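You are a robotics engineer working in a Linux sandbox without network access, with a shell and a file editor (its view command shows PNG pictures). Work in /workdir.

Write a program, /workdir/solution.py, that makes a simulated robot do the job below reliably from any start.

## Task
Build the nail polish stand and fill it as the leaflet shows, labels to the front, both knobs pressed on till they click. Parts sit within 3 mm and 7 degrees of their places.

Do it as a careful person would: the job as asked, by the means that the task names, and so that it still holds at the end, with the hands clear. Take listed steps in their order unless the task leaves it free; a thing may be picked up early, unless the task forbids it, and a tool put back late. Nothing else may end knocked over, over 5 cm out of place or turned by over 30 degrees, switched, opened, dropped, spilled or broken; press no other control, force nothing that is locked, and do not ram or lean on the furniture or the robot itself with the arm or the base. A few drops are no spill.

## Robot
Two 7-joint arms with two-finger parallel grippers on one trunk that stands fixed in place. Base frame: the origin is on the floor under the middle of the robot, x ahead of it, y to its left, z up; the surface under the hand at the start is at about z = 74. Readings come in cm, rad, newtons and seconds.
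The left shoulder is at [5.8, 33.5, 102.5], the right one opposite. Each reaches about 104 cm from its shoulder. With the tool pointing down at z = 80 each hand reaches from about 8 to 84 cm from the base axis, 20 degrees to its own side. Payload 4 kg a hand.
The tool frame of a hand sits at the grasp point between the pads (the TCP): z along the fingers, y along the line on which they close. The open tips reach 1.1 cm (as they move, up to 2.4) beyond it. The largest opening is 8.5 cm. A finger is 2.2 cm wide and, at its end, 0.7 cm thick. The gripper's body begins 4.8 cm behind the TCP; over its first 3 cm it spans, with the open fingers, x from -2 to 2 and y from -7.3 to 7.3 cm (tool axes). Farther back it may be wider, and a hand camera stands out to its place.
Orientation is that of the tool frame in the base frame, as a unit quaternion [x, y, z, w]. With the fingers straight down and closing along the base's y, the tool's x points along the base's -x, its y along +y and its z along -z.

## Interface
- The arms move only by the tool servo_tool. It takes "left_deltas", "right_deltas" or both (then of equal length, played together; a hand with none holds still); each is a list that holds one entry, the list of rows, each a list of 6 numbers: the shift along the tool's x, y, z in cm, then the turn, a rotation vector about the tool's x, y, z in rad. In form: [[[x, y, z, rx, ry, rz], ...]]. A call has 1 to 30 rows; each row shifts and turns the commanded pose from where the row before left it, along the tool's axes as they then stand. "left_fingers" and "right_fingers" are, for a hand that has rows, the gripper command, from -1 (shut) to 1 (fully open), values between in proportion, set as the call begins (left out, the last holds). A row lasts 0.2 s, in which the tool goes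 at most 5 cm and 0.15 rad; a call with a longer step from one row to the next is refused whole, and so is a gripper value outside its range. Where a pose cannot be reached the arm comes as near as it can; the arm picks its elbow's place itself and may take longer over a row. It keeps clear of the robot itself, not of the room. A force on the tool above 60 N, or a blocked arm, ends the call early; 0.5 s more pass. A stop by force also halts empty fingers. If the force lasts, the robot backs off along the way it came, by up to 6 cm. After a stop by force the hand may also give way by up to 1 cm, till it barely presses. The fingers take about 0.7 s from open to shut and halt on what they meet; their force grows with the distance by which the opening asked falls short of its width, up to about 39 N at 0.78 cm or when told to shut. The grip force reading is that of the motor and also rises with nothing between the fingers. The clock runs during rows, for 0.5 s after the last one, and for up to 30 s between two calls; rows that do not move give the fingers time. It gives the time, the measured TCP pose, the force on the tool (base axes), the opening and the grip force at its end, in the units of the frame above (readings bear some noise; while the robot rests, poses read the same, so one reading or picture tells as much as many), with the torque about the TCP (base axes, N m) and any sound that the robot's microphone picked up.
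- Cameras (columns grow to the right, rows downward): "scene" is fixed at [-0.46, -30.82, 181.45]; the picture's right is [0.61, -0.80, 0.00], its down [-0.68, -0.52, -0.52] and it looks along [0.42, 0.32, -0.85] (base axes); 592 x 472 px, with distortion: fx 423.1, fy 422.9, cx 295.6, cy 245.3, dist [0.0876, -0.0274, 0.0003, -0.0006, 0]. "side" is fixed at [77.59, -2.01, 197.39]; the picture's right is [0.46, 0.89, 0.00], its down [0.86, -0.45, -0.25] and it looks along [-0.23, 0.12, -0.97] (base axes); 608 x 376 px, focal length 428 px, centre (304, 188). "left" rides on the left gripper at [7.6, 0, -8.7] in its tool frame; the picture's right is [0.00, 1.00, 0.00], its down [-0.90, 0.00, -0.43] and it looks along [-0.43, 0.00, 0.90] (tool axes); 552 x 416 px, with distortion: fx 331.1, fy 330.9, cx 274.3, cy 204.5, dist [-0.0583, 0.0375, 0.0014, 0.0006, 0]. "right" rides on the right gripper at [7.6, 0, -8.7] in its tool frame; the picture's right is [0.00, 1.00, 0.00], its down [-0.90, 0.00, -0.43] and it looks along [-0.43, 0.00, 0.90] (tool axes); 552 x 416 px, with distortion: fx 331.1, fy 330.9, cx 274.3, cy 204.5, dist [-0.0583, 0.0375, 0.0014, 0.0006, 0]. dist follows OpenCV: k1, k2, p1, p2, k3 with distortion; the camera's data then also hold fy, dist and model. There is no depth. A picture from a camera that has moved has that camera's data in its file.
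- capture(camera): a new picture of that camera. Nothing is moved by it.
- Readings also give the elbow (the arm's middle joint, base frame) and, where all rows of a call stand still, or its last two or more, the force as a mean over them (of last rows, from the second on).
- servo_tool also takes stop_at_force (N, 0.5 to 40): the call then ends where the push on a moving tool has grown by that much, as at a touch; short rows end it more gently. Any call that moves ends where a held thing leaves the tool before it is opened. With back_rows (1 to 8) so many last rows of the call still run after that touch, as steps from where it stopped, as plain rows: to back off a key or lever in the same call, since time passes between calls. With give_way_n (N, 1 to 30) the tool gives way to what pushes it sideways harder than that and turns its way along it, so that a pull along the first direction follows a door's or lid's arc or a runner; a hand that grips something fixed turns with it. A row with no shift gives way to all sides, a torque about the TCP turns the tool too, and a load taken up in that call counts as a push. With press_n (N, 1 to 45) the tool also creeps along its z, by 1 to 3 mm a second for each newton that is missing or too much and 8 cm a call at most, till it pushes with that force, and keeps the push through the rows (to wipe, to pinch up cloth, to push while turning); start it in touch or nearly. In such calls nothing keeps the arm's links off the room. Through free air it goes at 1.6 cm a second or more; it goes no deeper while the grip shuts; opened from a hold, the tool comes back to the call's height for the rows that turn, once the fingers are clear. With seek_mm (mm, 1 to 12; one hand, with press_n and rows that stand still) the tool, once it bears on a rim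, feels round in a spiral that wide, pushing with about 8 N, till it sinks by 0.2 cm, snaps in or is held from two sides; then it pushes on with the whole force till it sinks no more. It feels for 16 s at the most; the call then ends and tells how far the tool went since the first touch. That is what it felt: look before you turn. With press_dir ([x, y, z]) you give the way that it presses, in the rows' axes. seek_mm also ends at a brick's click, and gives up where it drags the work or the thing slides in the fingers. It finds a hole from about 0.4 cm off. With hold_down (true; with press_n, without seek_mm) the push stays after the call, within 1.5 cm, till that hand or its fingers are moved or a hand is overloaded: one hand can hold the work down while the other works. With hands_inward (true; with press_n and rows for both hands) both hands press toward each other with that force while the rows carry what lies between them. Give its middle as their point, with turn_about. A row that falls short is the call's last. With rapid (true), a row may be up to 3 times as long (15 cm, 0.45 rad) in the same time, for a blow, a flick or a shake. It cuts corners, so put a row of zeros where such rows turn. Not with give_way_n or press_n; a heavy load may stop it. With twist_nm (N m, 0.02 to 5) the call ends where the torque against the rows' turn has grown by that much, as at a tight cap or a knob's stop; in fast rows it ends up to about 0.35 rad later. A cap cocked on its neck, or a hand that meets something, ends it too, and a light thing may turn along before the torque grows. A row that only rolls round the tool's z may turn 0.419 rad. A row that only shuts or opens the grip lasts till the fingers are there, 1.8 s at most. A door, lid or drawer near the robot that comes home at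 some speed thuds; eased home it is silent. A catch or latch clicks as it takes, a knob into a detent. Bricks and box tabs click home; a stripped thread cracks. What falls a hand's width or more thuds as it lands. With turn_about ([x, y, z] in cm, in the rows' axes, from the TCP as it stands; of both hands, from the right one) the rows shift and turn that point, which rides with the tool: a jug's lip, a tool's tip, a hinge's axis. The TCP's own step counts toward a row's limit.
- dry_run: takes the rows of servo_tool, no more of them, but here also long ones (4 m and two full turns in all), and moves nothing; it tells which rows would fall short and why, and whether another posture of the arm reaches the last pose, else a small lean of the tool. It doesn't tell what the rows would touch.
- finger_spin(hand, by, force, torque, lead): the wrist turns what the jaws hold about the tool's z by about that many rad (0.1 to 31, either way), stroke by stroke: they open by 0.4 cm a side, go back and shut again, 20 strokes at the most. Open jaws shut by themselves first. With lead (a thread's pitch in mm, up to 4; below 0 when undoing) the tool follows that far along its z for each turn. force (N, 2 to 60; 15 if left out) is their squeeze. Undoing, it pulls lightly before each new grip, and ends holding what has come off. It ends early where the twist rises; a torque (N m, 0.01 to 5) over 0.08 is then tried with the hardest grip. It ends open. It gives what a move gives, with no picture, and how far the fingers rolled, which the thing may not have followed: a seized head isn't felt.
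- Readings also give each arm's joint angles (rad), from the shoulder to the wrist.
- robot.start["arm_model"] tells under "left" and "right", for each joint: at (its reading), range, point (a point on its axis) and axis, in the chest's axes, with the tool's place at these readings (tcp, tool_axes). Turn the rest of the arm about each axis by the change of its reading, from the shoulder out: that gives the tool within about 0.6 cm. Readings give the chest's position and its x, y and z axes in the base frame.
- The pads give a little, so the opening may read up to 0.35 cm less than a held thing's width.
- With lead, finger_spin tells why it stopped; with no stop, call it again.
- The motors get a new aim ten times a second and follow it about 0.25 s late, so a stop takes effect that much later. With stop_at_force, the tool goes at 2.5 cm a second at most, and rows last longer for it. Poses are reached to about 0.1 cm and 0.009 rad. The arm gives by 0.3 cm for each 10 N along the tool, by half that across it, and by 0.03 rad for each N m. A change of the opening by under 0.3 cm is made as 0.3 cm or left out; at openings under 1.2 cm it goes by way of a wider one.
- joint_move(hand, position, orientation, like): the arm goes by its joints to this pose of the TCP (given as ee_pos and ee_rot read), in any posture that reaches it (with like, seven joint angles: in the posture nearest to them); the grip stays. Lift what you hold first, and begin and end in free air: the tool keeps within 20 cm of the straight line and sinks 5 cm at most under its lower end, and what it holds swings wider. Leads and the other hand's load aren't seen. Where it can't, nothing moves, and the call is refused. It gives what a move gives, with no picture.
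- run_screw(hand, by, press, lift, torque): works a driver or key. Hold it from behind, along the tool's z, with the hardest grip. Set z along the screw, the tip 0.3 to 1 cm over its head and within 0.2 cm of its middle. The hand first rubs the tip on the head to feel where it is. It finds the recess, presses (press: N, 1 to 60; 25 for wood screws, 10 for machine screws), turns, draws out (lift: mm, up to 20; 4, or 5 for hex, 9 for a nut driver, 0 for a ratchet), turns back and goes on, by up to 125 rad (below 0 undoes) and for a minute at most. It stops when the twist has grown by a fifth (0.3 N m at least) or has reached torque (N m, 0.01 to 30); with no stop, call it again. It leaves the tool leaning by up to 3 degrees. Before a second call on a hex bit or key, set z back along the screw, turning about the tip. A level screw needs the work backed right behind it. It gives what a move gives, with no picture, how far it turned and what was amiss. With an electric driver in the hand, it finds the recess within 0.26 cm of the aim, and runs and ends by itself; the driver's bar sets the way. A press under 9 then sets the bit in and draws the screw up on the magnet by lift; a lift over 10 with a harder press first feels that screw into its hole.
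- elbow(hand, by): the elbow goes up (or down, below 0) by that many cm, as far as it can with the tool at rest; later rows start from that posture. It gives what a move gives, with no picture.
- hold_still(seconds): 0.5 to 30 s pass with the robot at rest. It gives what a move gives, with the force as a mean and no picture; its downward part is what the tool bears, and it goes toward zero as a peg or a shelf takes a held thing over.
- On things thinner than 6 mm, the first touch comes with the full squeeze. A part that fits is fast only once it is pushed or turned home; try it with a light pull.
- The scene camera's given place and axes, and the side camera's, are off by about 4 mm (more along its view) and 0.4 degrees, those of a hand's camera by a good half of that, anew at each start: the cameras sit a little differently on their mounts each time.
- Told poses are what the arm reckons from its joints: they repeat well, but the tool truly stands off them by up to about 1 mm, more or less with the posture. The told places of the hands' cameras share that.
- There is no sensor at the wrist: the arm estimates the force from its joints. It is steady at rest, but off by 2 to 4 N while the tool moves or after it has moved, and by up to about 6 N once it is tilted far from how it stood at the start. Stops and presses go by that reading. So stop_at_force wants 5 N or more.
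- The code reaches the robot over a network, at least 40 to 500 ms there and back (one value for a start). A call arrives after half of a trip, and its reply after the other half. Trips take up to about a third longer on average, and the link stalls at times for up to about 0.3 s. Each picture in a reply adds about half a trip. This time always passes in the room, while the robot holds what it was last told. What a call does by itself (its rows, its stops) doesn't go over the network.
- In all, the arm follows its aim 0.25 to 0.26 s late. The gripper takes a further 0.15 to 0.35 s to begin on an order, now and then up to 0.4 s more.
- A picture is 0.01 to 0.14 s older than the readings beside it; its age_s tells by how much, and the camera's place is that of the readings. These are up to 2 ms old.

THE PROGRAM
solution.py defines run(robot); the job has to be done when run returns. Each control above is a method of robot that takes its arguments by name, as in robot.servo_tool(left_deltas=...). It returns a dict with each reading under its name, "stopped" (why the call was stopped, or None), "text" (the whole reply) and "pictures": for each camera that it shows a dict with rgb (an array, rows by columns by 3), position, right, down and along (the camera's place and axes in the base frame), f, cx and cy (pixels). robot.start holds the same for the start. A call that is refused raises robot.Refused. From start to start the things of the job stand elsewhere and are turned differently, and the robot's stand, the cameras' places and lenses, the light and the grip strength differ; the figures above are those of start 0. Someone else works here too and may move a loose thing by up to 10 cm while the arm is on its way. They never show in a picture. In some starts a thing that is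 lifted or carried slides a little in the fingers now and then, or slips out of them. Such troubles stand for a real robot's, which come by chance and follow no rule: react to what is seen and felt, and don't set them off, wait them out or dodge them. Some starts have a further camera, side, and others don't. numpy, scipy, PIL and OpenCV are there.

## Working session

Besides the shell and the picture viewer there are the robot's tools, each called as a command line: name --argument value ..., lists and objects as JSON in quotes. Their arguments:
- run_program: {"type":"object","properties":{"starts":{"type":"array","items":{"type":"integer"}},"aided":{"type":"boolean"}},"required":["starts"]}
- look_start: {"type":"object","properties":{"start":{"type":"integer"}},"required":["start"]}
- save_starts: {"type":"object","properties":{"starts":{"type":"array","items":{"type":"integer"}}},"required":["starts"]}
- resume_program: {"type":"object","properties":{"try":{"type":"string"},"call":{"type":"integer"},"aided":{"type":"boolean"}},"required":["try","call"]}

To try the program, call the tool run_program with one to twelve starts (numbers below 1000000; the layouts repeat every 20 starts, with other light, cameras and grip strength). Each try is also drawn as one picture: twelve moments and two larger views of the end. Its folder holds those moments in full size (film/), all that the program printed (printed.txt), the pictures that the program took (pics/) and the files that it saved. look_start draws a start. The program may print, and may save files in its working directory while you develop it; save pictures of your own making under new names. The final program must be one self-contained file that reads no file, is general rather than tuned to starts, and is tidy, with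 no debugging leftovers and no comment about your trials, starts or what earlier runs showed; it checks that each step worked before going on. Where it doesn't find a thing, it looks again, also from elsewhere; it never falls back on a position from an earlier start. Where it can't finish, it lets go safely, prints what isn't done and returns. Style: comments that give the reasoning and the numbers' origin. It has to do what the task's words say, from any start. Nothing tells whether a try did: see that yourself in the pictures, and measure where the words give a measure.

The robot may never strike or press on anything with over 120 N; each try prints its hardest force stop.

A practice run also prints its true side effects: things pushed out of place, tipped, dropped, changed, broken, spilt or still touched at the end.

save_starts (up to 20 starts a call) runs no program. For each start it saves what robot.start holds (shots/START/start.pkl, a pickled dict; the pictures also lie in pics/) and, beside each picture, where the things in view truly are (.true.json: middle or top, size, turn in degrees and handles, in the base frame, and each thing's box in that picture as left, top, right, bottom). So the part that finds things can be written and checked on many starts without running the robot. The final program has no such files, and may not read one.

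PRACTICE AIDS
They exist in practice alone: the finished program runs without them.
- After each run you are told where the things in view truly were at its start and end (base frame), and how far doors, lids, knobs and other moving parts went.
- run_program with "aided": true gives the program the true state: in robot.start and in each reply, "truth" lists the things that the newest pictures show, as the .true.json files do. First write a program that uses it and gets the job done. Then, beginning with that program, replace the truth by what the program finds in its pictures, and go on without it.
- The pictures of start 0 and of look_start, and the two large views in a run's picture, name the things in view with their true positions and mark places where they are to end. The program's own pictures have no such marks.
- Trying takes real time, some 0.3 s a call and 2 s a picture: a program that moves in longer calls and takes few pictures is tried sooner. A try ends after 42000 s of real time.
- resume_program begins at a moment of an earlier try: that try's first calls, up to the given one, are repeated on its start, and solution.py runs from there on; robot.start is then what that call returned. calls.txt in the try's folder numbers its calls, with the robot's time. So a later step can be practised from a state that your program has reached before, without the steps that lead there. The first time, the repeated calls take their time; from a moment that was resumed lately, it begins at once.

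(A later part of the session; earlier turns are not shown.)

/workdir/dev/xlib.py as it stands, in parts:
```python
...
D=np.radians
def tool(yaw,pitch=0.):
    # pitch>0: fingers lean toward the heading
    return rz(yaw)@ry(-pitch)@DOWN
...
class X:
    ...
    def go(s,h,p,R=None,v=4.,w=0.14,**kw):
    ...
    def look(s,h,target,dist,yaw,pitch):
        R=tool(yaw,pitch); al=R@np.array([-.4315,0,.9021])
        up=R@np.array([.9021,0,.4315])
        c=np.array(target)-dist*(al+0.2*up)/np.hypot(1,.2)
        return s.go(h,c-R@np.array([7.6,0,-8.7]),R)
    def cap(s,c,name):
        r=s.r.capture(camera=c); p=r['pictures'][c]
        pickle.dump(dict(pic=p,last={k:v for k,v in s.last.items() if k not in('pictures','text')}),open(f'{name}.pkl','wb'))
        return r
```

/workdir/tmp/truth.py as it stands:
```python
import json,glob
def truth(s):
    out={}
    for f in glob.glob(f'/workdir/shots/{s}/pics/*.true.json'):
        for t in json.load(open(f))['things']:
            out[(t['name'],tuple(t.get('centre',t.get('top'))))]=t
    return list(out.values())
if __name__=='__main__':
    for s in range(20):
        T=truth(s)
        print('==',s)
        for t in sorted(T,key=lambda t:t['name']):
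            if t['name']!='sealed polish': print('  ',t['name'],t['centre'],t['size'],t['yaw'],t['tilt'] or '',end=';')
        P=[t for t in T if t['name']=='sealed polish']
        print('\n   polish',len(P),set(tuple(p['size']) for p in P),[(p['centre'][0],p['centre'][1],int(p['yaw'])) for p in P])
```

run_program --starts '[4]' --aided true

```text
start 4: the program ran to its end; ended at 30 s after 28 calls; force stops 0; side effects: none; picture: runs/002_start4/film.png
truly, at the start (base frame, cm): stand base middle [47.9, -1.9, 74.6], turned -93.0 degrees; stepped side middle [55.2, 17.6, 85.4], turned -80.0 degrees; stepped side middle [54.5, 21.6, 85.4], turned -80.0 degrees; back rail middle [53.6, 26.0, 77.0], turned 10.0 degrees; header sign middle [46.0, 46.9, 75.7], turned -58.0 degrees; three-well tier middle [40.9, -32.6, 74.7], turned -90.0 degrees; sealed polish middle [35.2, -43.9, 77.8], turned -119.0 degrees; sealed polish middle [33.6, -31.1, 77.8], turned -119.0 degrees; sealed polish middle [31.0, -5.7, 77.8], turned -113.0 degrees; four-well tier middle [59.0, -28.6, 74.7], turned -89.0 degrees; sealed polish middle [27.1, -16.6, 77.8], turned -100.0 degrees; sealed polish middle [25.7, -8.8, 77.8], turned -102.0 degrees; sealed polish middle [29.1, -36.1, 77.8], turned -86.0 degrees; sealed polish middle [33.9, -37.8, 77.8], turned -67.0 degrees; three-well tier middle [48.3, -30.2, 74.7], turned -89.0 degrees; sealed polish middle [37.9, -18.2, 77.8], turned 91.0 degrees
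truly, at the end (base frame, cm): stand base middle [47.9, -1.9, 74.6], turned -93.0 degrees; stepped side middle [55.2, 17.6, 85.4], turned -80.0 degrees; stepped side middle [54.5, 21.6, 85.4], turned -80.0 degrees; back rail middle [53.6, 26.0, 77.0], turned 10.0 degrees; header sign middle [46.0, 46.9, 75.7], turned -58.0 degrees; three-well tier middle [40.9, -32.6, 74.7], turned -90.0 degrees; sealed polish middle [35.2, -43.9, 77.8], turned -119.0 degrees; sealed polish middle [33.6, -31.1, 77.8], turned -119.0 degrees; sealed polish middle [31.0, -5.7, 77.8], turned -113.0 degrees; four-well tier middle [59.0, -28.6, 74.7], turned -89.0 degrees; sealed polish middle [27.1, -16.6, 77.8], turned -100.0 degrees; sealed polish middle [25.7, -8.8, 77.8], turned -102.0 degrees; sealed polish middle [29.1, -36.1, 77.8], turned -86.0 degrees; sealed polish middle [33.9, -37.8, 77.8], turned -67.0 degrees; three-well tier middle [48.3, -30.2, 74.7], turned -89.0 degrees; sealed polish middle [37.9, -18.2, 77.8], turned 91.0 degrees
e-well tier', [48.3, -30.2, 74.7]), ('sealed polish', [37.9, -18.2, 77.8])]
left go [ 52.  13. 110.] err [0.   0.01 0.04] [0. 0. 0.] F [0.0, -0.4, 1.1] t 1.7 pics []
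left go [ 35.  35. 110.] err [-0.03  0.02 -0.03] [-0.11  0.    0.  ] F [0.1, 0.5, 0.3] t 6.3 pics []
right go [ 58.52 -21.16 109.04] err [-0.1   0.03  0.04] [0.06 0.16 0.13] F [0.8, -1.8, 1.0] t 7.9 pics []
taken ['stopped', 'text', 'taken', 'truth', 'pictures']
clock: 7.9
left_ee_pos: [34.96, 34.99, 109.99]
left_ee_rot: [0.0, 1.0, 0.0, 0.0]
left_force: [-0.6, 0.1, 0.5]
left_moment: [-0.17, -0.02, -0.02]
left_grip_width: 8.52
left_grasp_force: 0.0
left_joint angles: [-1.679, 0.171, -1.778, 1.71, 0.169, 1.468, 3.023]
left_elbow: [4.0, 39.41, 144.01]
right_ee_pos: [58.42, -21.13, 109.08]
right_ee_rot: [0.049, 0.953, -0.015, 0.299]
right_force: [0.8, -1.8, 1.0]
right_moment: [0.1, 0.38, -0.07]
right_grip_width: 8.52
right_grasp_force: 0.2
right_joint angles: [-0.154, 0.236, -0.653, 1.679, 0.623, 0.824, 2.264]
right_elbow: [15.22, -35.1, 143.5]
right joints allow a turn about the tool's z of: [5.585, -1.222]
chest position: [-0.01, -0.0, 102.48]
chest axes: [[1.0, 0.0, 0.0002], [0.0, 1.0, 0.0], [-0.0002, 0.0, 1.0]]
right go [79.65 -7.41 99.68] err [ 0.21 -0.06  0.05] [-0.02  0.16 -0.02] F [0.7, 0.8, 0.4] t 9.9 pics []
right go [ 78.65 -17.41  99.68] err [-0.05  0.09 -0.2 ] [-0.14 -0.08 -0.05] F [0.5, -1.6, 0.1] t 11.9 pics []
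right go [ 77.6  -27.91  99.68] err [-0.02 -0.09  0.12] [-0.25 -0.19 -0.09] F [2.5, -0.6, 1.4] t 13.3 pics []
right go [ 76.6  -37.91  99.68] err [-0.04  0.01 -0.12] [ 0.48  0.03 -0.1 ] F [4.7, -1.0, 1.7] t 14.7 pics []
right go [75.65 -7.41 93.18] err [-0.03 -0.17  0.11] [-0.15 -0.19 -0.05] F [2.6, -0.5, 0.8] t 17.7 pics []
right go [ 74.65 -17.41  93.18] err [ 0.02  0.24 -0.21] [-0.09  0.17  0.2 ] F [1.9, -1.7, -1.4] t 19.7 pics []
right go [ 73.6  -27.91  93.18] err [-0.03 -0.08  0.09] [-0.1   0.02 -0.16] F [1.6, -2.4, 1.7] t 21.1 pics []
right go [ 72.6  -37.91  93.18] err [-0.04  0.05 -0.1 ] [ 0.37 -0.11  0.23] F [0.7, 0.7, 1.6] t 22.4 pics []
right go [71.62 -7.4  86.94] err [ 0.1  -0.23  0.03] [-0.27 -0.17 -0.12] F [1.8, -0.3, 2.0] t 25.4 pics []
right go [ 70.62 -17.4   86.94] err [ 0.04  0.2  -0.13] [-0.16  0.29  0.02] F [1.7, -1.5, 2.2] t 27.4 pics []
right go [ 69.57 -27.9   86.94] err [-0.13  0.02 -0.02] [0.38 0.15 0.17] F [0.9, -0.9, 1.7] t 28.7 pics []
right go [ 68.57 -37.9   86.94] err [ 0.04 -0.09 -0.04] [-0.27 -0.28 -0.12] F [-0.8, -1.5, 0.1] t 30.1 pics []
```

```bash
cd /workdir; ls runs/002_start4 runs/002_start4/*/ | head -80; head -20 runs/002_start4/calls.txt; cat > dev/mont.py <<'E'
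import sys,pickle,cv2,numpy as np
# mont.py out cols scale rot files...
out,cols,sc,rot=sys.argv[1],int(sys.argv[2]),float(sys.argv[3]),int(sys.argv[4])
ims=[]
for f in sys.argv[5:]:
    crop=None
    if '@' in f: f,c=f.split('@'); crop=list(map(int,c.split(',')))
    if f.endswith('.pkl'): im=pickle.load(open(f,'rb'))['pic']['rgb'][:,:,::-1]
    else: im=cv2.imread(f)
    if rot: im=im[::-1,::-1]
    if crop: im=im[crop[1]:crop[3],crop[0]:crop[2]]
    im=cv2.resize(np.ascontiguousarray(im),None,fx=sc,fy=sc,interpolation=cv2.INTER_CUBIC if sc>1 else cv2.INTER_AREA)
    cv2.putText(im,f.split('/')[-1][:-4],(4,14),0,.5,(0,255,255),1); ims.append(im)
H=max(i.shape[0] for i in ims);W=max(i.shape[1] for i in ims)
M=np.zeros((H*((len(ims)+cols-1)//cols),W*cols,3),np.uint8)
for k,i in enumerate(ims): M[k//cols*H:k//cols*H+i.shape[0],k%cols*W:k%cols*W+i.shape[1]]=i
cv2.imwrite(out,M)
E
```

```text
runs/002_start4:
calls.txt
film
film.png
leaf_00.pkl
leaf_01.pkl
leaf_02.pkl
leaf_03.pkl
leaf_10.pkl
leaf_11.pkl
leaf_12.pkl
leaf_13.pkl
leaf_20.pkl
leaf_21.pkl
leaf_22.pkl
leaf_23.pkl
leaf_all.pkl
pics
printed.txt
solution.py

runs/002_start4/film/:
00_0s.png
01_0s.png
02_6s.png
03_6s.png
04_12s.png
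05_12s.png
06_18s.png
07_18s.png
08_25s.png
09_25s.png
10_30s.png
11_30s.png

runs/002_start4/pics/:
000_left.json
000_left.png
000_right.json
000_right.png
000_scene.json
000_scene.png
000_side.json
000_side.png
005_right.json
005_right.png
007_right.json
007_right.png
010_right.json
010_right.png
012_right.json
012_right.png
014_right.json
014_right.png
017_right.json
017_right.png
019_right.json
019_right.png
021_right.json
021_right.png
023_right.json
023_right.png
026_right.json
026_right.png
028_right.json
028_right.png
030_right.json
030_right.png
032_right.json
032_right.png
1 1.7 s servo_tool
2 6.3 s servo_tool
3 7.9 s servo_tool
4 7.9 s capture
5 9.9 s servo_tool
6 9.9 s capture
7 11.9 s servo_tool
8 12.0 s capture
9 13.3 s servo_tool
10 13.3 s capture
11 14.7 s servo_tool
12 14.7 s capture
13 17.7 s servo_tool
14 17.8 s capture
15 19.7 s servo_tool
16 19.8 s capture
17 21.1 s servo_tool
18 21.2 s capture
19 22.4 s servo_tool
20 22.5 s capture
```

```bash
cd /workdir; R=runs/002_start4; python3 dev/mont.py tmp/a.png 1 2 1 $R/leaf_all.pkl; python3 dev/mont.py tmp/b.png 3 1.7 1 $R/leaf_0[0-3].pkl@130,130,430,400 $R/leaf_1[01].pkl@130,130,430,400;  python3 dev/mont.py tmp/c.png 3 1.7 1 $R/leaf_1[23].pkl@130,130,430,400 $R/leaf_2[0-3].pkl@130,130,430,400; ls tmp
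```

```text
a.png
sc0.png
sc1.png
sc2.png
sc3.png
sc4.png
truth.pyTraceback (most recent call last):
  File "/workdir/dev/mont.py", line 8, in <module>
    if f.endswith('.pkl'): im=pickle.load(open(f,'rb'))['pic']['rgb'][:,:,::-1]
                                          ~~~~^^^^^^^^
FileNotFoundError: [Errno 2] No such file or directory: 'runs/002_start4/leaf_0[0-3].pkl'
Traceback (most recent call last):
  File "/workdir/dev/mont.py", line 8, in <module>
    if f.endswith('.pkl'): im=pickle.load(open(f,'rb'))['pic']['rgb'][:,:,::-1]
                                          ~~~~^^^^^^^^
FileNotFoundError: [Errno 2] No such file or directory: 'runs/002_start4/leaf_1[23].pkl'
```

View /workdir/tmp/a.png

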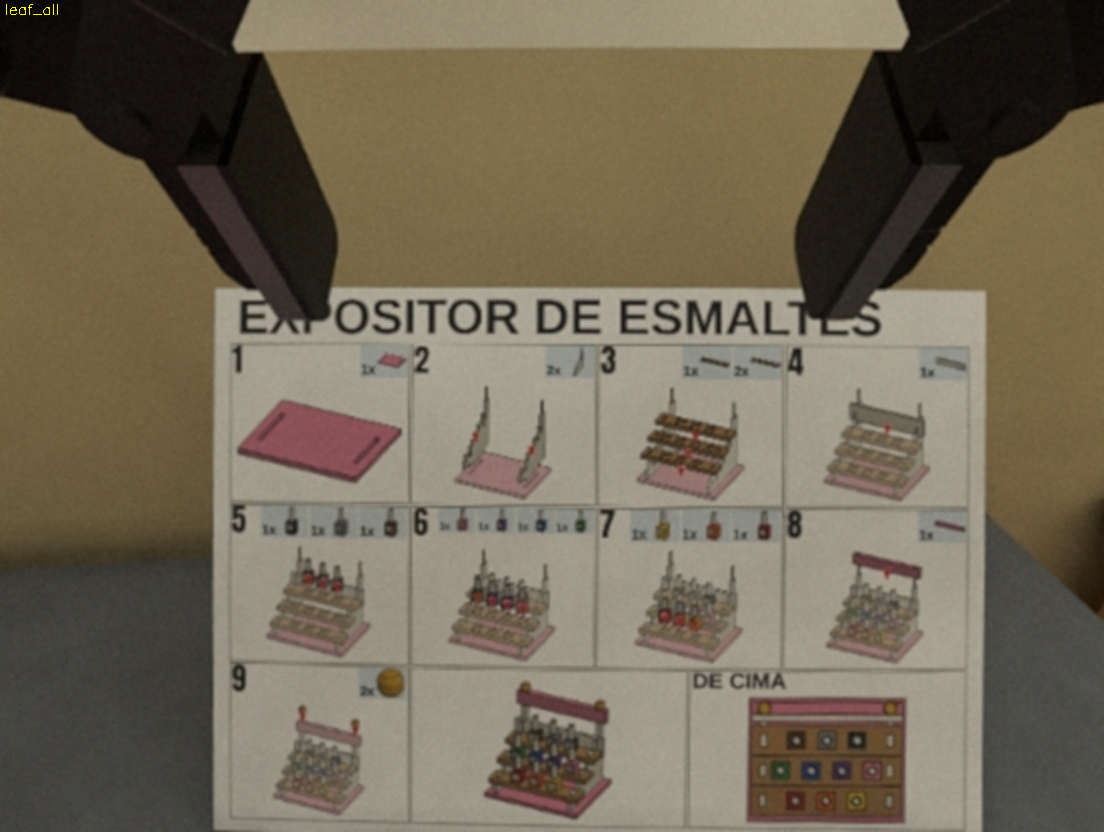

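```bash
cd /workdir; R=runs/002_start4; C=@130,150,430,400; python3 dev/mont.py tmp/b.png 3 1.7 1 $(for k in 00 01 02 03 10 11; do echo $R/leaf_$k.pkl$C; done);  python3 dev/mont.py tmp/c.png 3 1.7 1 $(for k in 12 13 20; do echo $R/leaf_$k.pkl$C; done) $R/leaf_21.pkl@190,150,490,400 $R/leaf_23.pkl@80,150,380,400
```

```text
(no output)
```

View /workdir/tmp/b.png

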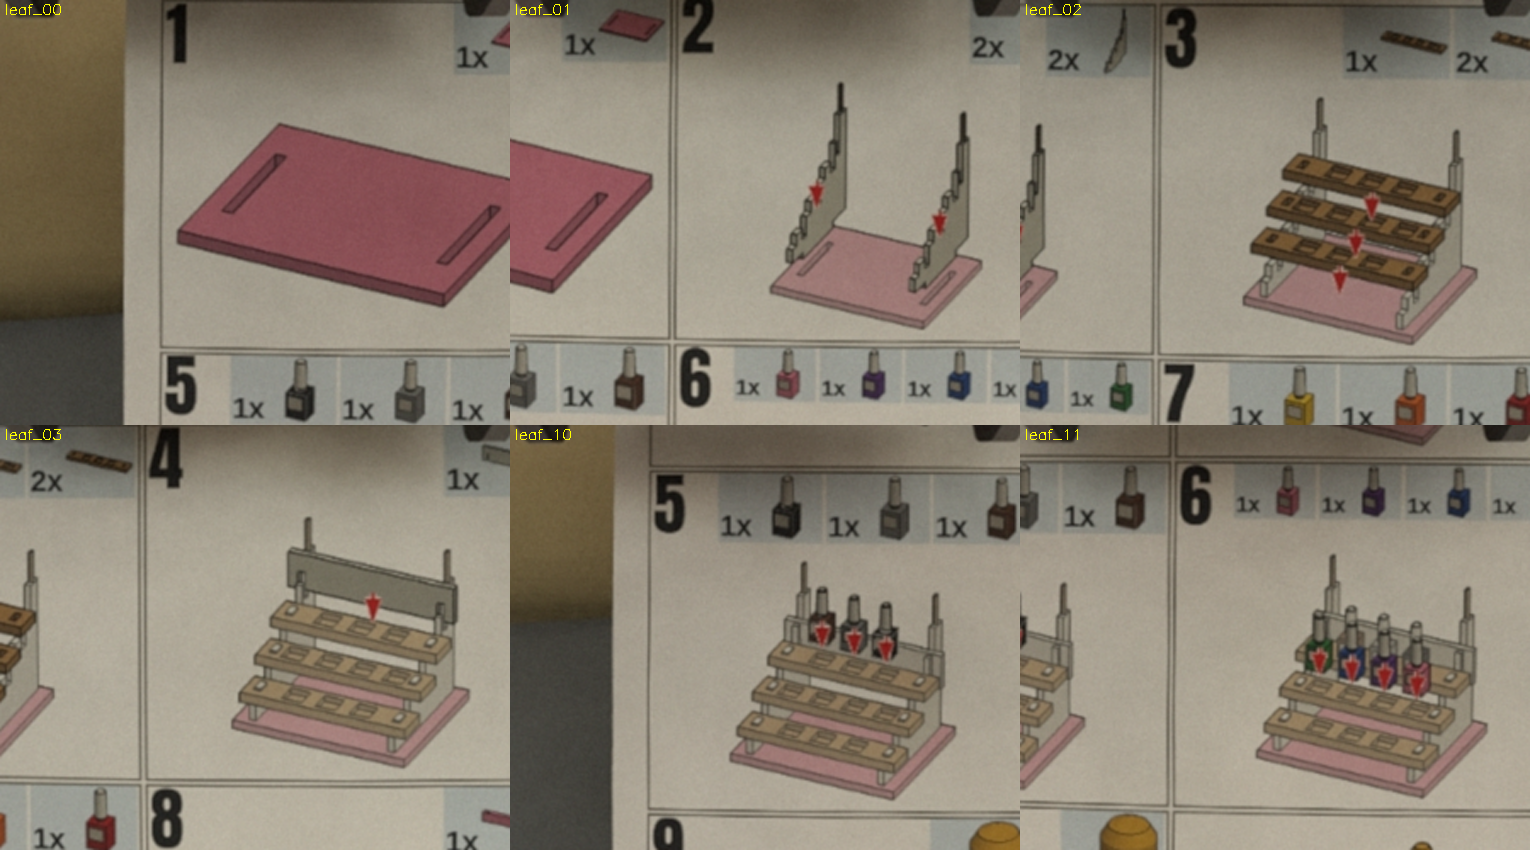

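View /workdir/tmp/c.png

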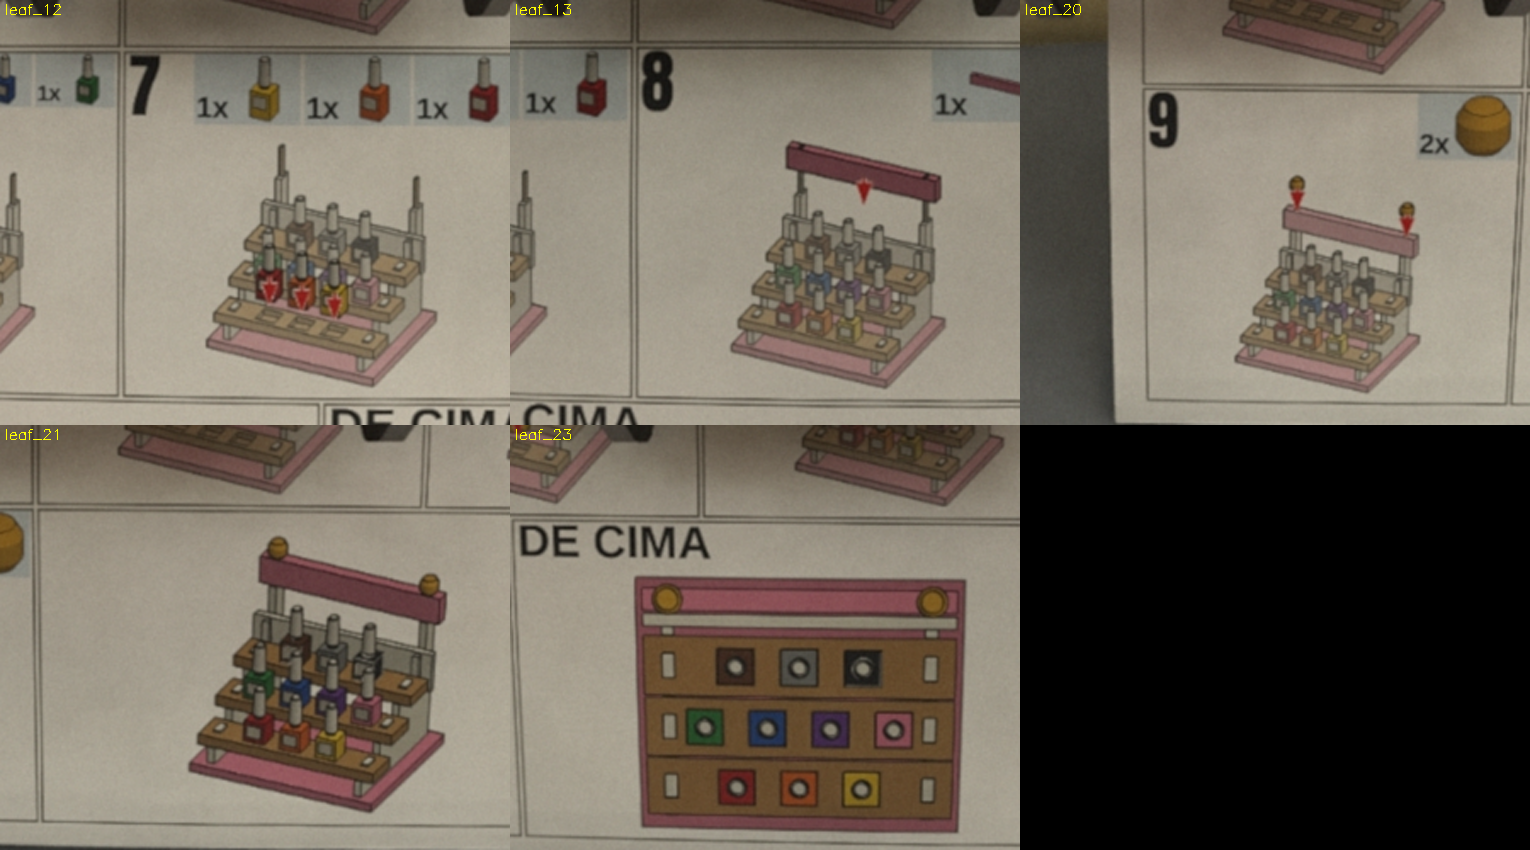

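```bash
cd /workdir
cat > dev/e2.py <<'E'
def run(robot):
    x=X(robot)
    def L(h,name,*a):
        x.look(h,*a); x.last=robot.hold_still(seconds=0.5); x.cap(h,name)
    x.go('left',[52,13,110],tool(0))
    x.go('right',[40,-35,108],tool(0))
    L('left','base_top',[47.9,-1.9,75],32,0,D(-15))
    L('left','base_top2',[47.9,7,75],22,0,D(-15))
    x.go('left',[48,0,102],tool(D(100),0))
    L('left','side_a',[55.2,17.6,85],30,D(100),D(45))
    L('left','side_b',[51.2,17,80],20,D(100),D(35))
    L('left','side_c',[60.2,18.5,89],20,D(100),D(50))
    x.go('left',[48,5,105],tool(D(10),0))
    L('left','side_top',[54,19.5,84],32,D(10),D(-10))
    L('left','side_front',[52,19.5,81],24,D(10),D(15))
    x.go('left',[45,20,105],tool(D(10),0))
    L('left','knob_a',[34.5,29.3,75],17,D(10),D(0))
    L('left','knob_b',[34.5,29.3,76],20,D(60),D(30))
    L('left','head_top',[46,46.9,77],26,D(32),D(-20))
    L('left','head_side',[46,46.9,76],26,D(32),D(20))
    x.go('left',[50,42,102],tool(D(-40),0))
    print(x.last['text'])
    L('left','rail_a',[53.6,26,77],26,D(-80),D(25))
    print(x.last['text'])
    L('right','tier3',[48.3,-30.2,75],24,0,D(-20))
    L('right','tier4',[59,-28.6,75],24,0,D(-5))
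    L('right','tier4e',[59,-20.6,75],16,0,D(0))
    x.go('right',[45,-25,95],tool(0))
    L('right','bot_top',[32,-22,77],36,0,D(-15))
    L('right','bot_a',[33,-37,78],22,0,D(10))
    L('right','bot_b',[31,-20,78],22,0,D(10))
    x.go('right',[40,-25,98],tool(D(90)))
    L('right','bot_c',[33,-37,78],22,D(90),D(15))
    L('right','bot_d',[33,-37,78],22,D(170),D(15))
    L('right','bot_e',[31,-20,78],22,D(170),D(15))
    print(x.last['text'])
E
cat dev/xlib.py dev/e2.py > solution.py
```

```text
(no output)
```

run_program --starts '[4]' --aided true

```text
start 4: the program ran to its end; ended at 80 s after 71 calls; force stops 0; side effects: none; picture: runs/003_start4/film.png
truly, at the start (base frame, cm): stand base middle [47.9, -1.9, 74.6], turned -93.0 degrees; stepped side middle [55.2, 17.6, 85.4], turned -80.0 degrees; stepped side middle [54.5, 21.6, 85.4], turned -80.0 degrees; back rail middle [53.6, 26.0, 77.0], turned 10.0 degrees; header sign middle [46.0, 46.9, 75.7], turned -58.0 degrees; three-well tier middle [40.9, -32.6, 74.7], turned -90.0 degrees; sealed polish middle [35.2, -43.9, 77.8], turned -119.0 degrees; sealed polish middle [33.6, -31.1, 77.8], turned -119.0 degrees; sealed polish middle [31.0, -5.7, 77.8], turned -113.0 degrees; four-well tier middle [59.0, -28.6, 74.7], turned -89.0 degrees; sealed polish middle [27.1, -16.6, 77.8], turned -100.0 degrees; sealed polish middle [25.7, -8.8, 77.8], turned -102.0 degrees; sealed polish middle [29.1, -36.1, 77.8], turned -86.0 degrees; sealed polish middle [33.9, -37.8, 77.8], turned -67.0 degrees; three-well tier middle [48.3, -30.2, 74.7], turned -89.0 degrees; sealed polish middle [37.9, -18.2, 77.8], turned 91.0 degrees
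truly, at the end (base frame, cm): stand base middle [47.9, -1.9, 74.6], turned -93.0 degrees; stepped side middle [55.2, 17.6, 85.4], turned -80.0 degrees; stepped side middle [54.5, 21.6, 85.4], turned -80.0 degrees; back rail middle [53.6, 26.0, 77.0], turned 10.0 degrees; header sign middle [46.0, 46.9, 75.7], turned -58.0 degrees; three-well tier middle [40.9, -32.6, 74.7], turned -90.0 degrees; sealed polish middle [35.2, -43.9, 77.8], turned -119.0 degrees; sealed polish middle [33.6, -31.1, 77.8], turned -119.0 degrees; sealed polish middle [31.0, -5.7, 77.8], turned -113.0 degrees; four-well tier middle [59.0, -28.6, 74.7], turned -89.0 degrees; sealed polish middle [27.1, -16.6, 77.8], turned -100.0 degrees; sealed polish middle [25.7, -8.8, 77.8], turned -102.0 degrees; sealed polish middle [29.1, -36.1, 77.8], turned -86.0 degrees; sealed polish middle [33.9, -37.8, 77.8], turned -67.0 degrees; three-well tier middle [48.3, -30.2, 74.7], turned -89.0 degrees; sealed polish middle [37.9, -18.2, 77.8], turned 91.0 degrees
ft_joint angles: [-0.794, 1.328, -2.159, 1.557, 1.274, 2.049, 3.061]
left_elbow: [33.49, 63.12, 113.11]
right_ee_pos: [39.97, -34.98, 107.99]
right_ee_rot: [0.0, 1.0, 0.0, 0.0]
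right_force: [-0.9, -0.8, 3.2]
right_mean force: [-0.95, -0.82, 3.27]
right_moment: [-0.01, -0.19, -0.21]
right_grip_width: 8.52
right_grasp_force: 0.0
right_joint angles: [-0.908, 0.159, -0.976, 1.651, 0.133, 1.403, 3.056]
right_elbow: [9.1, -38.29, 144.11]
chest position: [0.01, -0.0, 102.48]
chest axes: [[1.0, 0.0, 0.0], [0.0, 1.0, 0.0], [0.0, 0.0, 1.0]]
right go [ 54.87 -30.2   88.1 ] err [ 0.06 -0.11  0.14] [-0.04  0.15 -0.23] F [0.6, -0.6, 1.6] t 52.3 pics []
right go [ 61.95 -28.6   89.36] err [-0.03  0.14 -0.13] [-0.22  0.04  0.12] F [0.6, -2.7, 2.4] t 55.1 pics []
right go [ 62.66 -20.6   81.81] err [ 0.08 -0.01  0.06] [ 0.34  0.11 -0.11] F [1.3, -1.0, 2.1] t 58.2 pics []
right go [ 45. -25.  95.] err [ 0.02  0.15 -0.08] [ 0.11 -0.23 -0.11] F [2.1, -2.0, 1.6] t 61.8 pics []
right go [ 37.56 -22.   102.63] err [-0.1  -0.08 -0.05] [-0.21  0.06  0.14] F [1.0, -1.6, 2.0] t 63.7 pics []
right go [ 32.96 -37.    90.81] err [ 0.11  0.11 -0.07] [0.23 0.02 0.02] F [0.6, -1.2, 2.3] t 66.8 pics []
right go [ 30.96 -20.    90.81] err [-0.05 -0.03  0.  ] [-0.1   0.02 -0.12] F [-0.8, -2.2, 3.2] t 69.5 pics []
right go [ 40. -25.  98.] err [-0.2   0.09 -0.13] [ 0.24 -0.41 -1.46] F [1.1, -0.5, 1.5] t 73.8 pics []
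right go [ 33.   -38.16  90.76] err [4.29 8.96 4.73] [-9.89 -0.08 -1.24] F [1.1, 0.8, 2.5] t 74.9 pics []
right go [ 34.14 -37.2   90.76] err [3.11 8.06 4.73] [ -8.31  -7.12 -80.86] F [0.4, 0.9, 1.8] t 76.8 pics []
right go [ 32.14 -20.2   90.76] err [ 5.02 -8.89  4.72] [ -8.26  -7.17 -80.37] F [0.6, 1.1, 1.7] t 78.8 pics []
clock: 79.8
left_ee_pos: [50.48, 39.67, 99.83]
left_ee_rot: [0.411, 0.911, -0.028, 0.038]
left_force: [0.9, 0.9, 1.7]
left_mean force: [1.01, 0.66, 1.5]
left_moment: [-0.08, 0.21, -0.04]
left_grip_width: 8.52
left_grasp_force: 0.1
left_joint angles: [-0.796, 1.326, -2.157, 1.557, 1.272, 2.049, 3.061]
left_elbow: [33.4, 63.1, 113.1]
right_ee_pos: [37.16, -29.1, 95.48]
right_ee_rot: [-0.702, 0.711, 0.029, 0.032]
right_force: [0.5, 1.0, 1.7]
right_mean force: [0.55, 1.03, 1.68]
right_moment: [-0.18, 0.12, 0.02]
right_grip_width: 8.52
right_grasp_force: 0.0
right_joint angles: [-0.606, 1.426, -2.314, 2.033, 1.051, 2.047, 3.065]
right_elbow: [39.29, -57.99, 108.98]
chest position: [0.01, -0.0, 102.48]
chest axes: [[1.0, 0.0, 0.0], [0.0, 1.0, 0.0], [0.0, 0.0, 1.0]]
```

```bash
cd /workdir; R=runs/003_start4; grep ' go ' $R/printed.txt | head -20; python3 dev/mont.py tmp/a.png 2 1.4 1 $R/side_a.pkl $R/side_b.pkl $R/side_c.pkl $R/side_top.pkl;  python3 dev/mont.py tmp/b.png 3 1 1 $R/{base_top,base_top2,side_front,knob_a,knob_b,head_top,head_side,rail_a,tier3}.pkl; python3 dev/mont.py tmp/c.png 3 1 1 $R/{tier4,tier4e,bot_top,bot_a,bot_b,bot_c}.pkl
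```

```text
left go [ 52.  13. 110.] err [-0.02  0.02  0.04] [0. 0. 0.] F [-0.2, 0.0, 1.1] t 1.7 pics []
right go [ 40. -35. 108.] err [-0.07 -0.03 -0.03] [ 0.11 -0.11  0.  ] F [0.4, -0.7, 0.2] t 3.5 pics []
left go [53.41 -1.9  96.63] err [ 0.05 -0.05  0.04] [ 0.23 -0.18 -0.03] F [-0.3, -1.1, 1.2] t 5.2 pics []
left go [53.28  7.   86.63] err [-0.02 -0.08 -0.05] [ 0.01 -0.18  0.11] F [0.0, -0.1, 1.4] t 7.7 pics []
left go [ 48.   0. 102.] err [0.01 0.09 0.02] [-0.12  0.4  -0.1 ] F [-0.9, -0.9, 0.1] t 12.0 pics []
left go [57.68  3.56 99.56] err [-3.86 -1.4   1.  ] [-17.65  -2.85   0.04] F [0.9, -0.6, -0.6] t 13.4 pics []
left go [51.88 13.12 90.29] err [0.06 0.03 0.04] [-0.25  0.08 -0.36] F [1.3, -1.4, 0.2] t 16.0 pics []
left go [61.32 12.13 97.92] err [-2.83  0.32 -2.25] [-4.27 -1.19  0.2 ] F [0.8, -1.1, -0.6] t 18.7 pics []
left go [ 48.   5. 105.] err [ 0.04 -0.02  0.05] [ 0.01 -0.11 -0.13] F [0.5, -0.6, 1.8] t 23.0 pics []
left go [ 57.55  20.13 106.02] err [-0.01  0.05 -0.07] [-0.05  0.25  0.25] F [0.1, -0.5, 1.8] t 24.6 pics []
left go [49.9  19.13 95.5 ] err [ 0.01  0.   -0.  ] [-0.22 -0.01 -0.42] F [0.5, -0.2, -0.7] t 27.3 pics []
left go [ 45.  20. 105.] err [-0.02 -0.05 -0.07] [-0.22 -0.13 -0.24] F [-1.0, -0.3, 0.8] t 29.6 pics []
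left go [37.86 29.89 82.78] err [0.05 0.1  0.1 ] [0.22 0.13 0.1 ] F [-1.0, 0.7, 0.7] t 32.3 pics []
left go [32.99 26.68 86.59] err [-0.1  -0.05 -0.05] [ 0.08 -0.08  0.13] F [-0.4, -0.9, 0.0] t 36.5 pics []
left go [51.74 50.49 92.09] err [-0.04  0.05 -0.02] [-0.16  0.07 -0.04] F [-1.9, 0.3, 3.6] t 40.5 pics []
left go [42.17 44.51 91.91] err [ 0.09 -0.04  0.04] [-0.02 -0.26 -0.06] F [-0.1, 1.1, -0.6] t 43.4 pics []
left go [ 50.  42. 102.] err [0.01 0.04 0.08] [-0.44 -0.21  0.23] F [0.4, 0.6, 0.2] t 47.5 pics []
left go [52.58 31.8  92.46] err [-2.07  7.84  7.34] [17.41  9.71 30.7 ] F [-1.4, 1.4, 1.2] t 48.5 pics []
right go [ 54.87 -30.2   88.1 ] err [ 0.06 -0.11  0.14] [-0.04  0.15 -0.23] F [0.6, -0.6, 1.6] t 52.3 pics []
right go [ 61.95 -28.6   89.36] err [-0.03  0.14 -0.13] [-0.22  0.04  0.12] F [0.6, -2.7, 2.4] t 55.1 pics []
```

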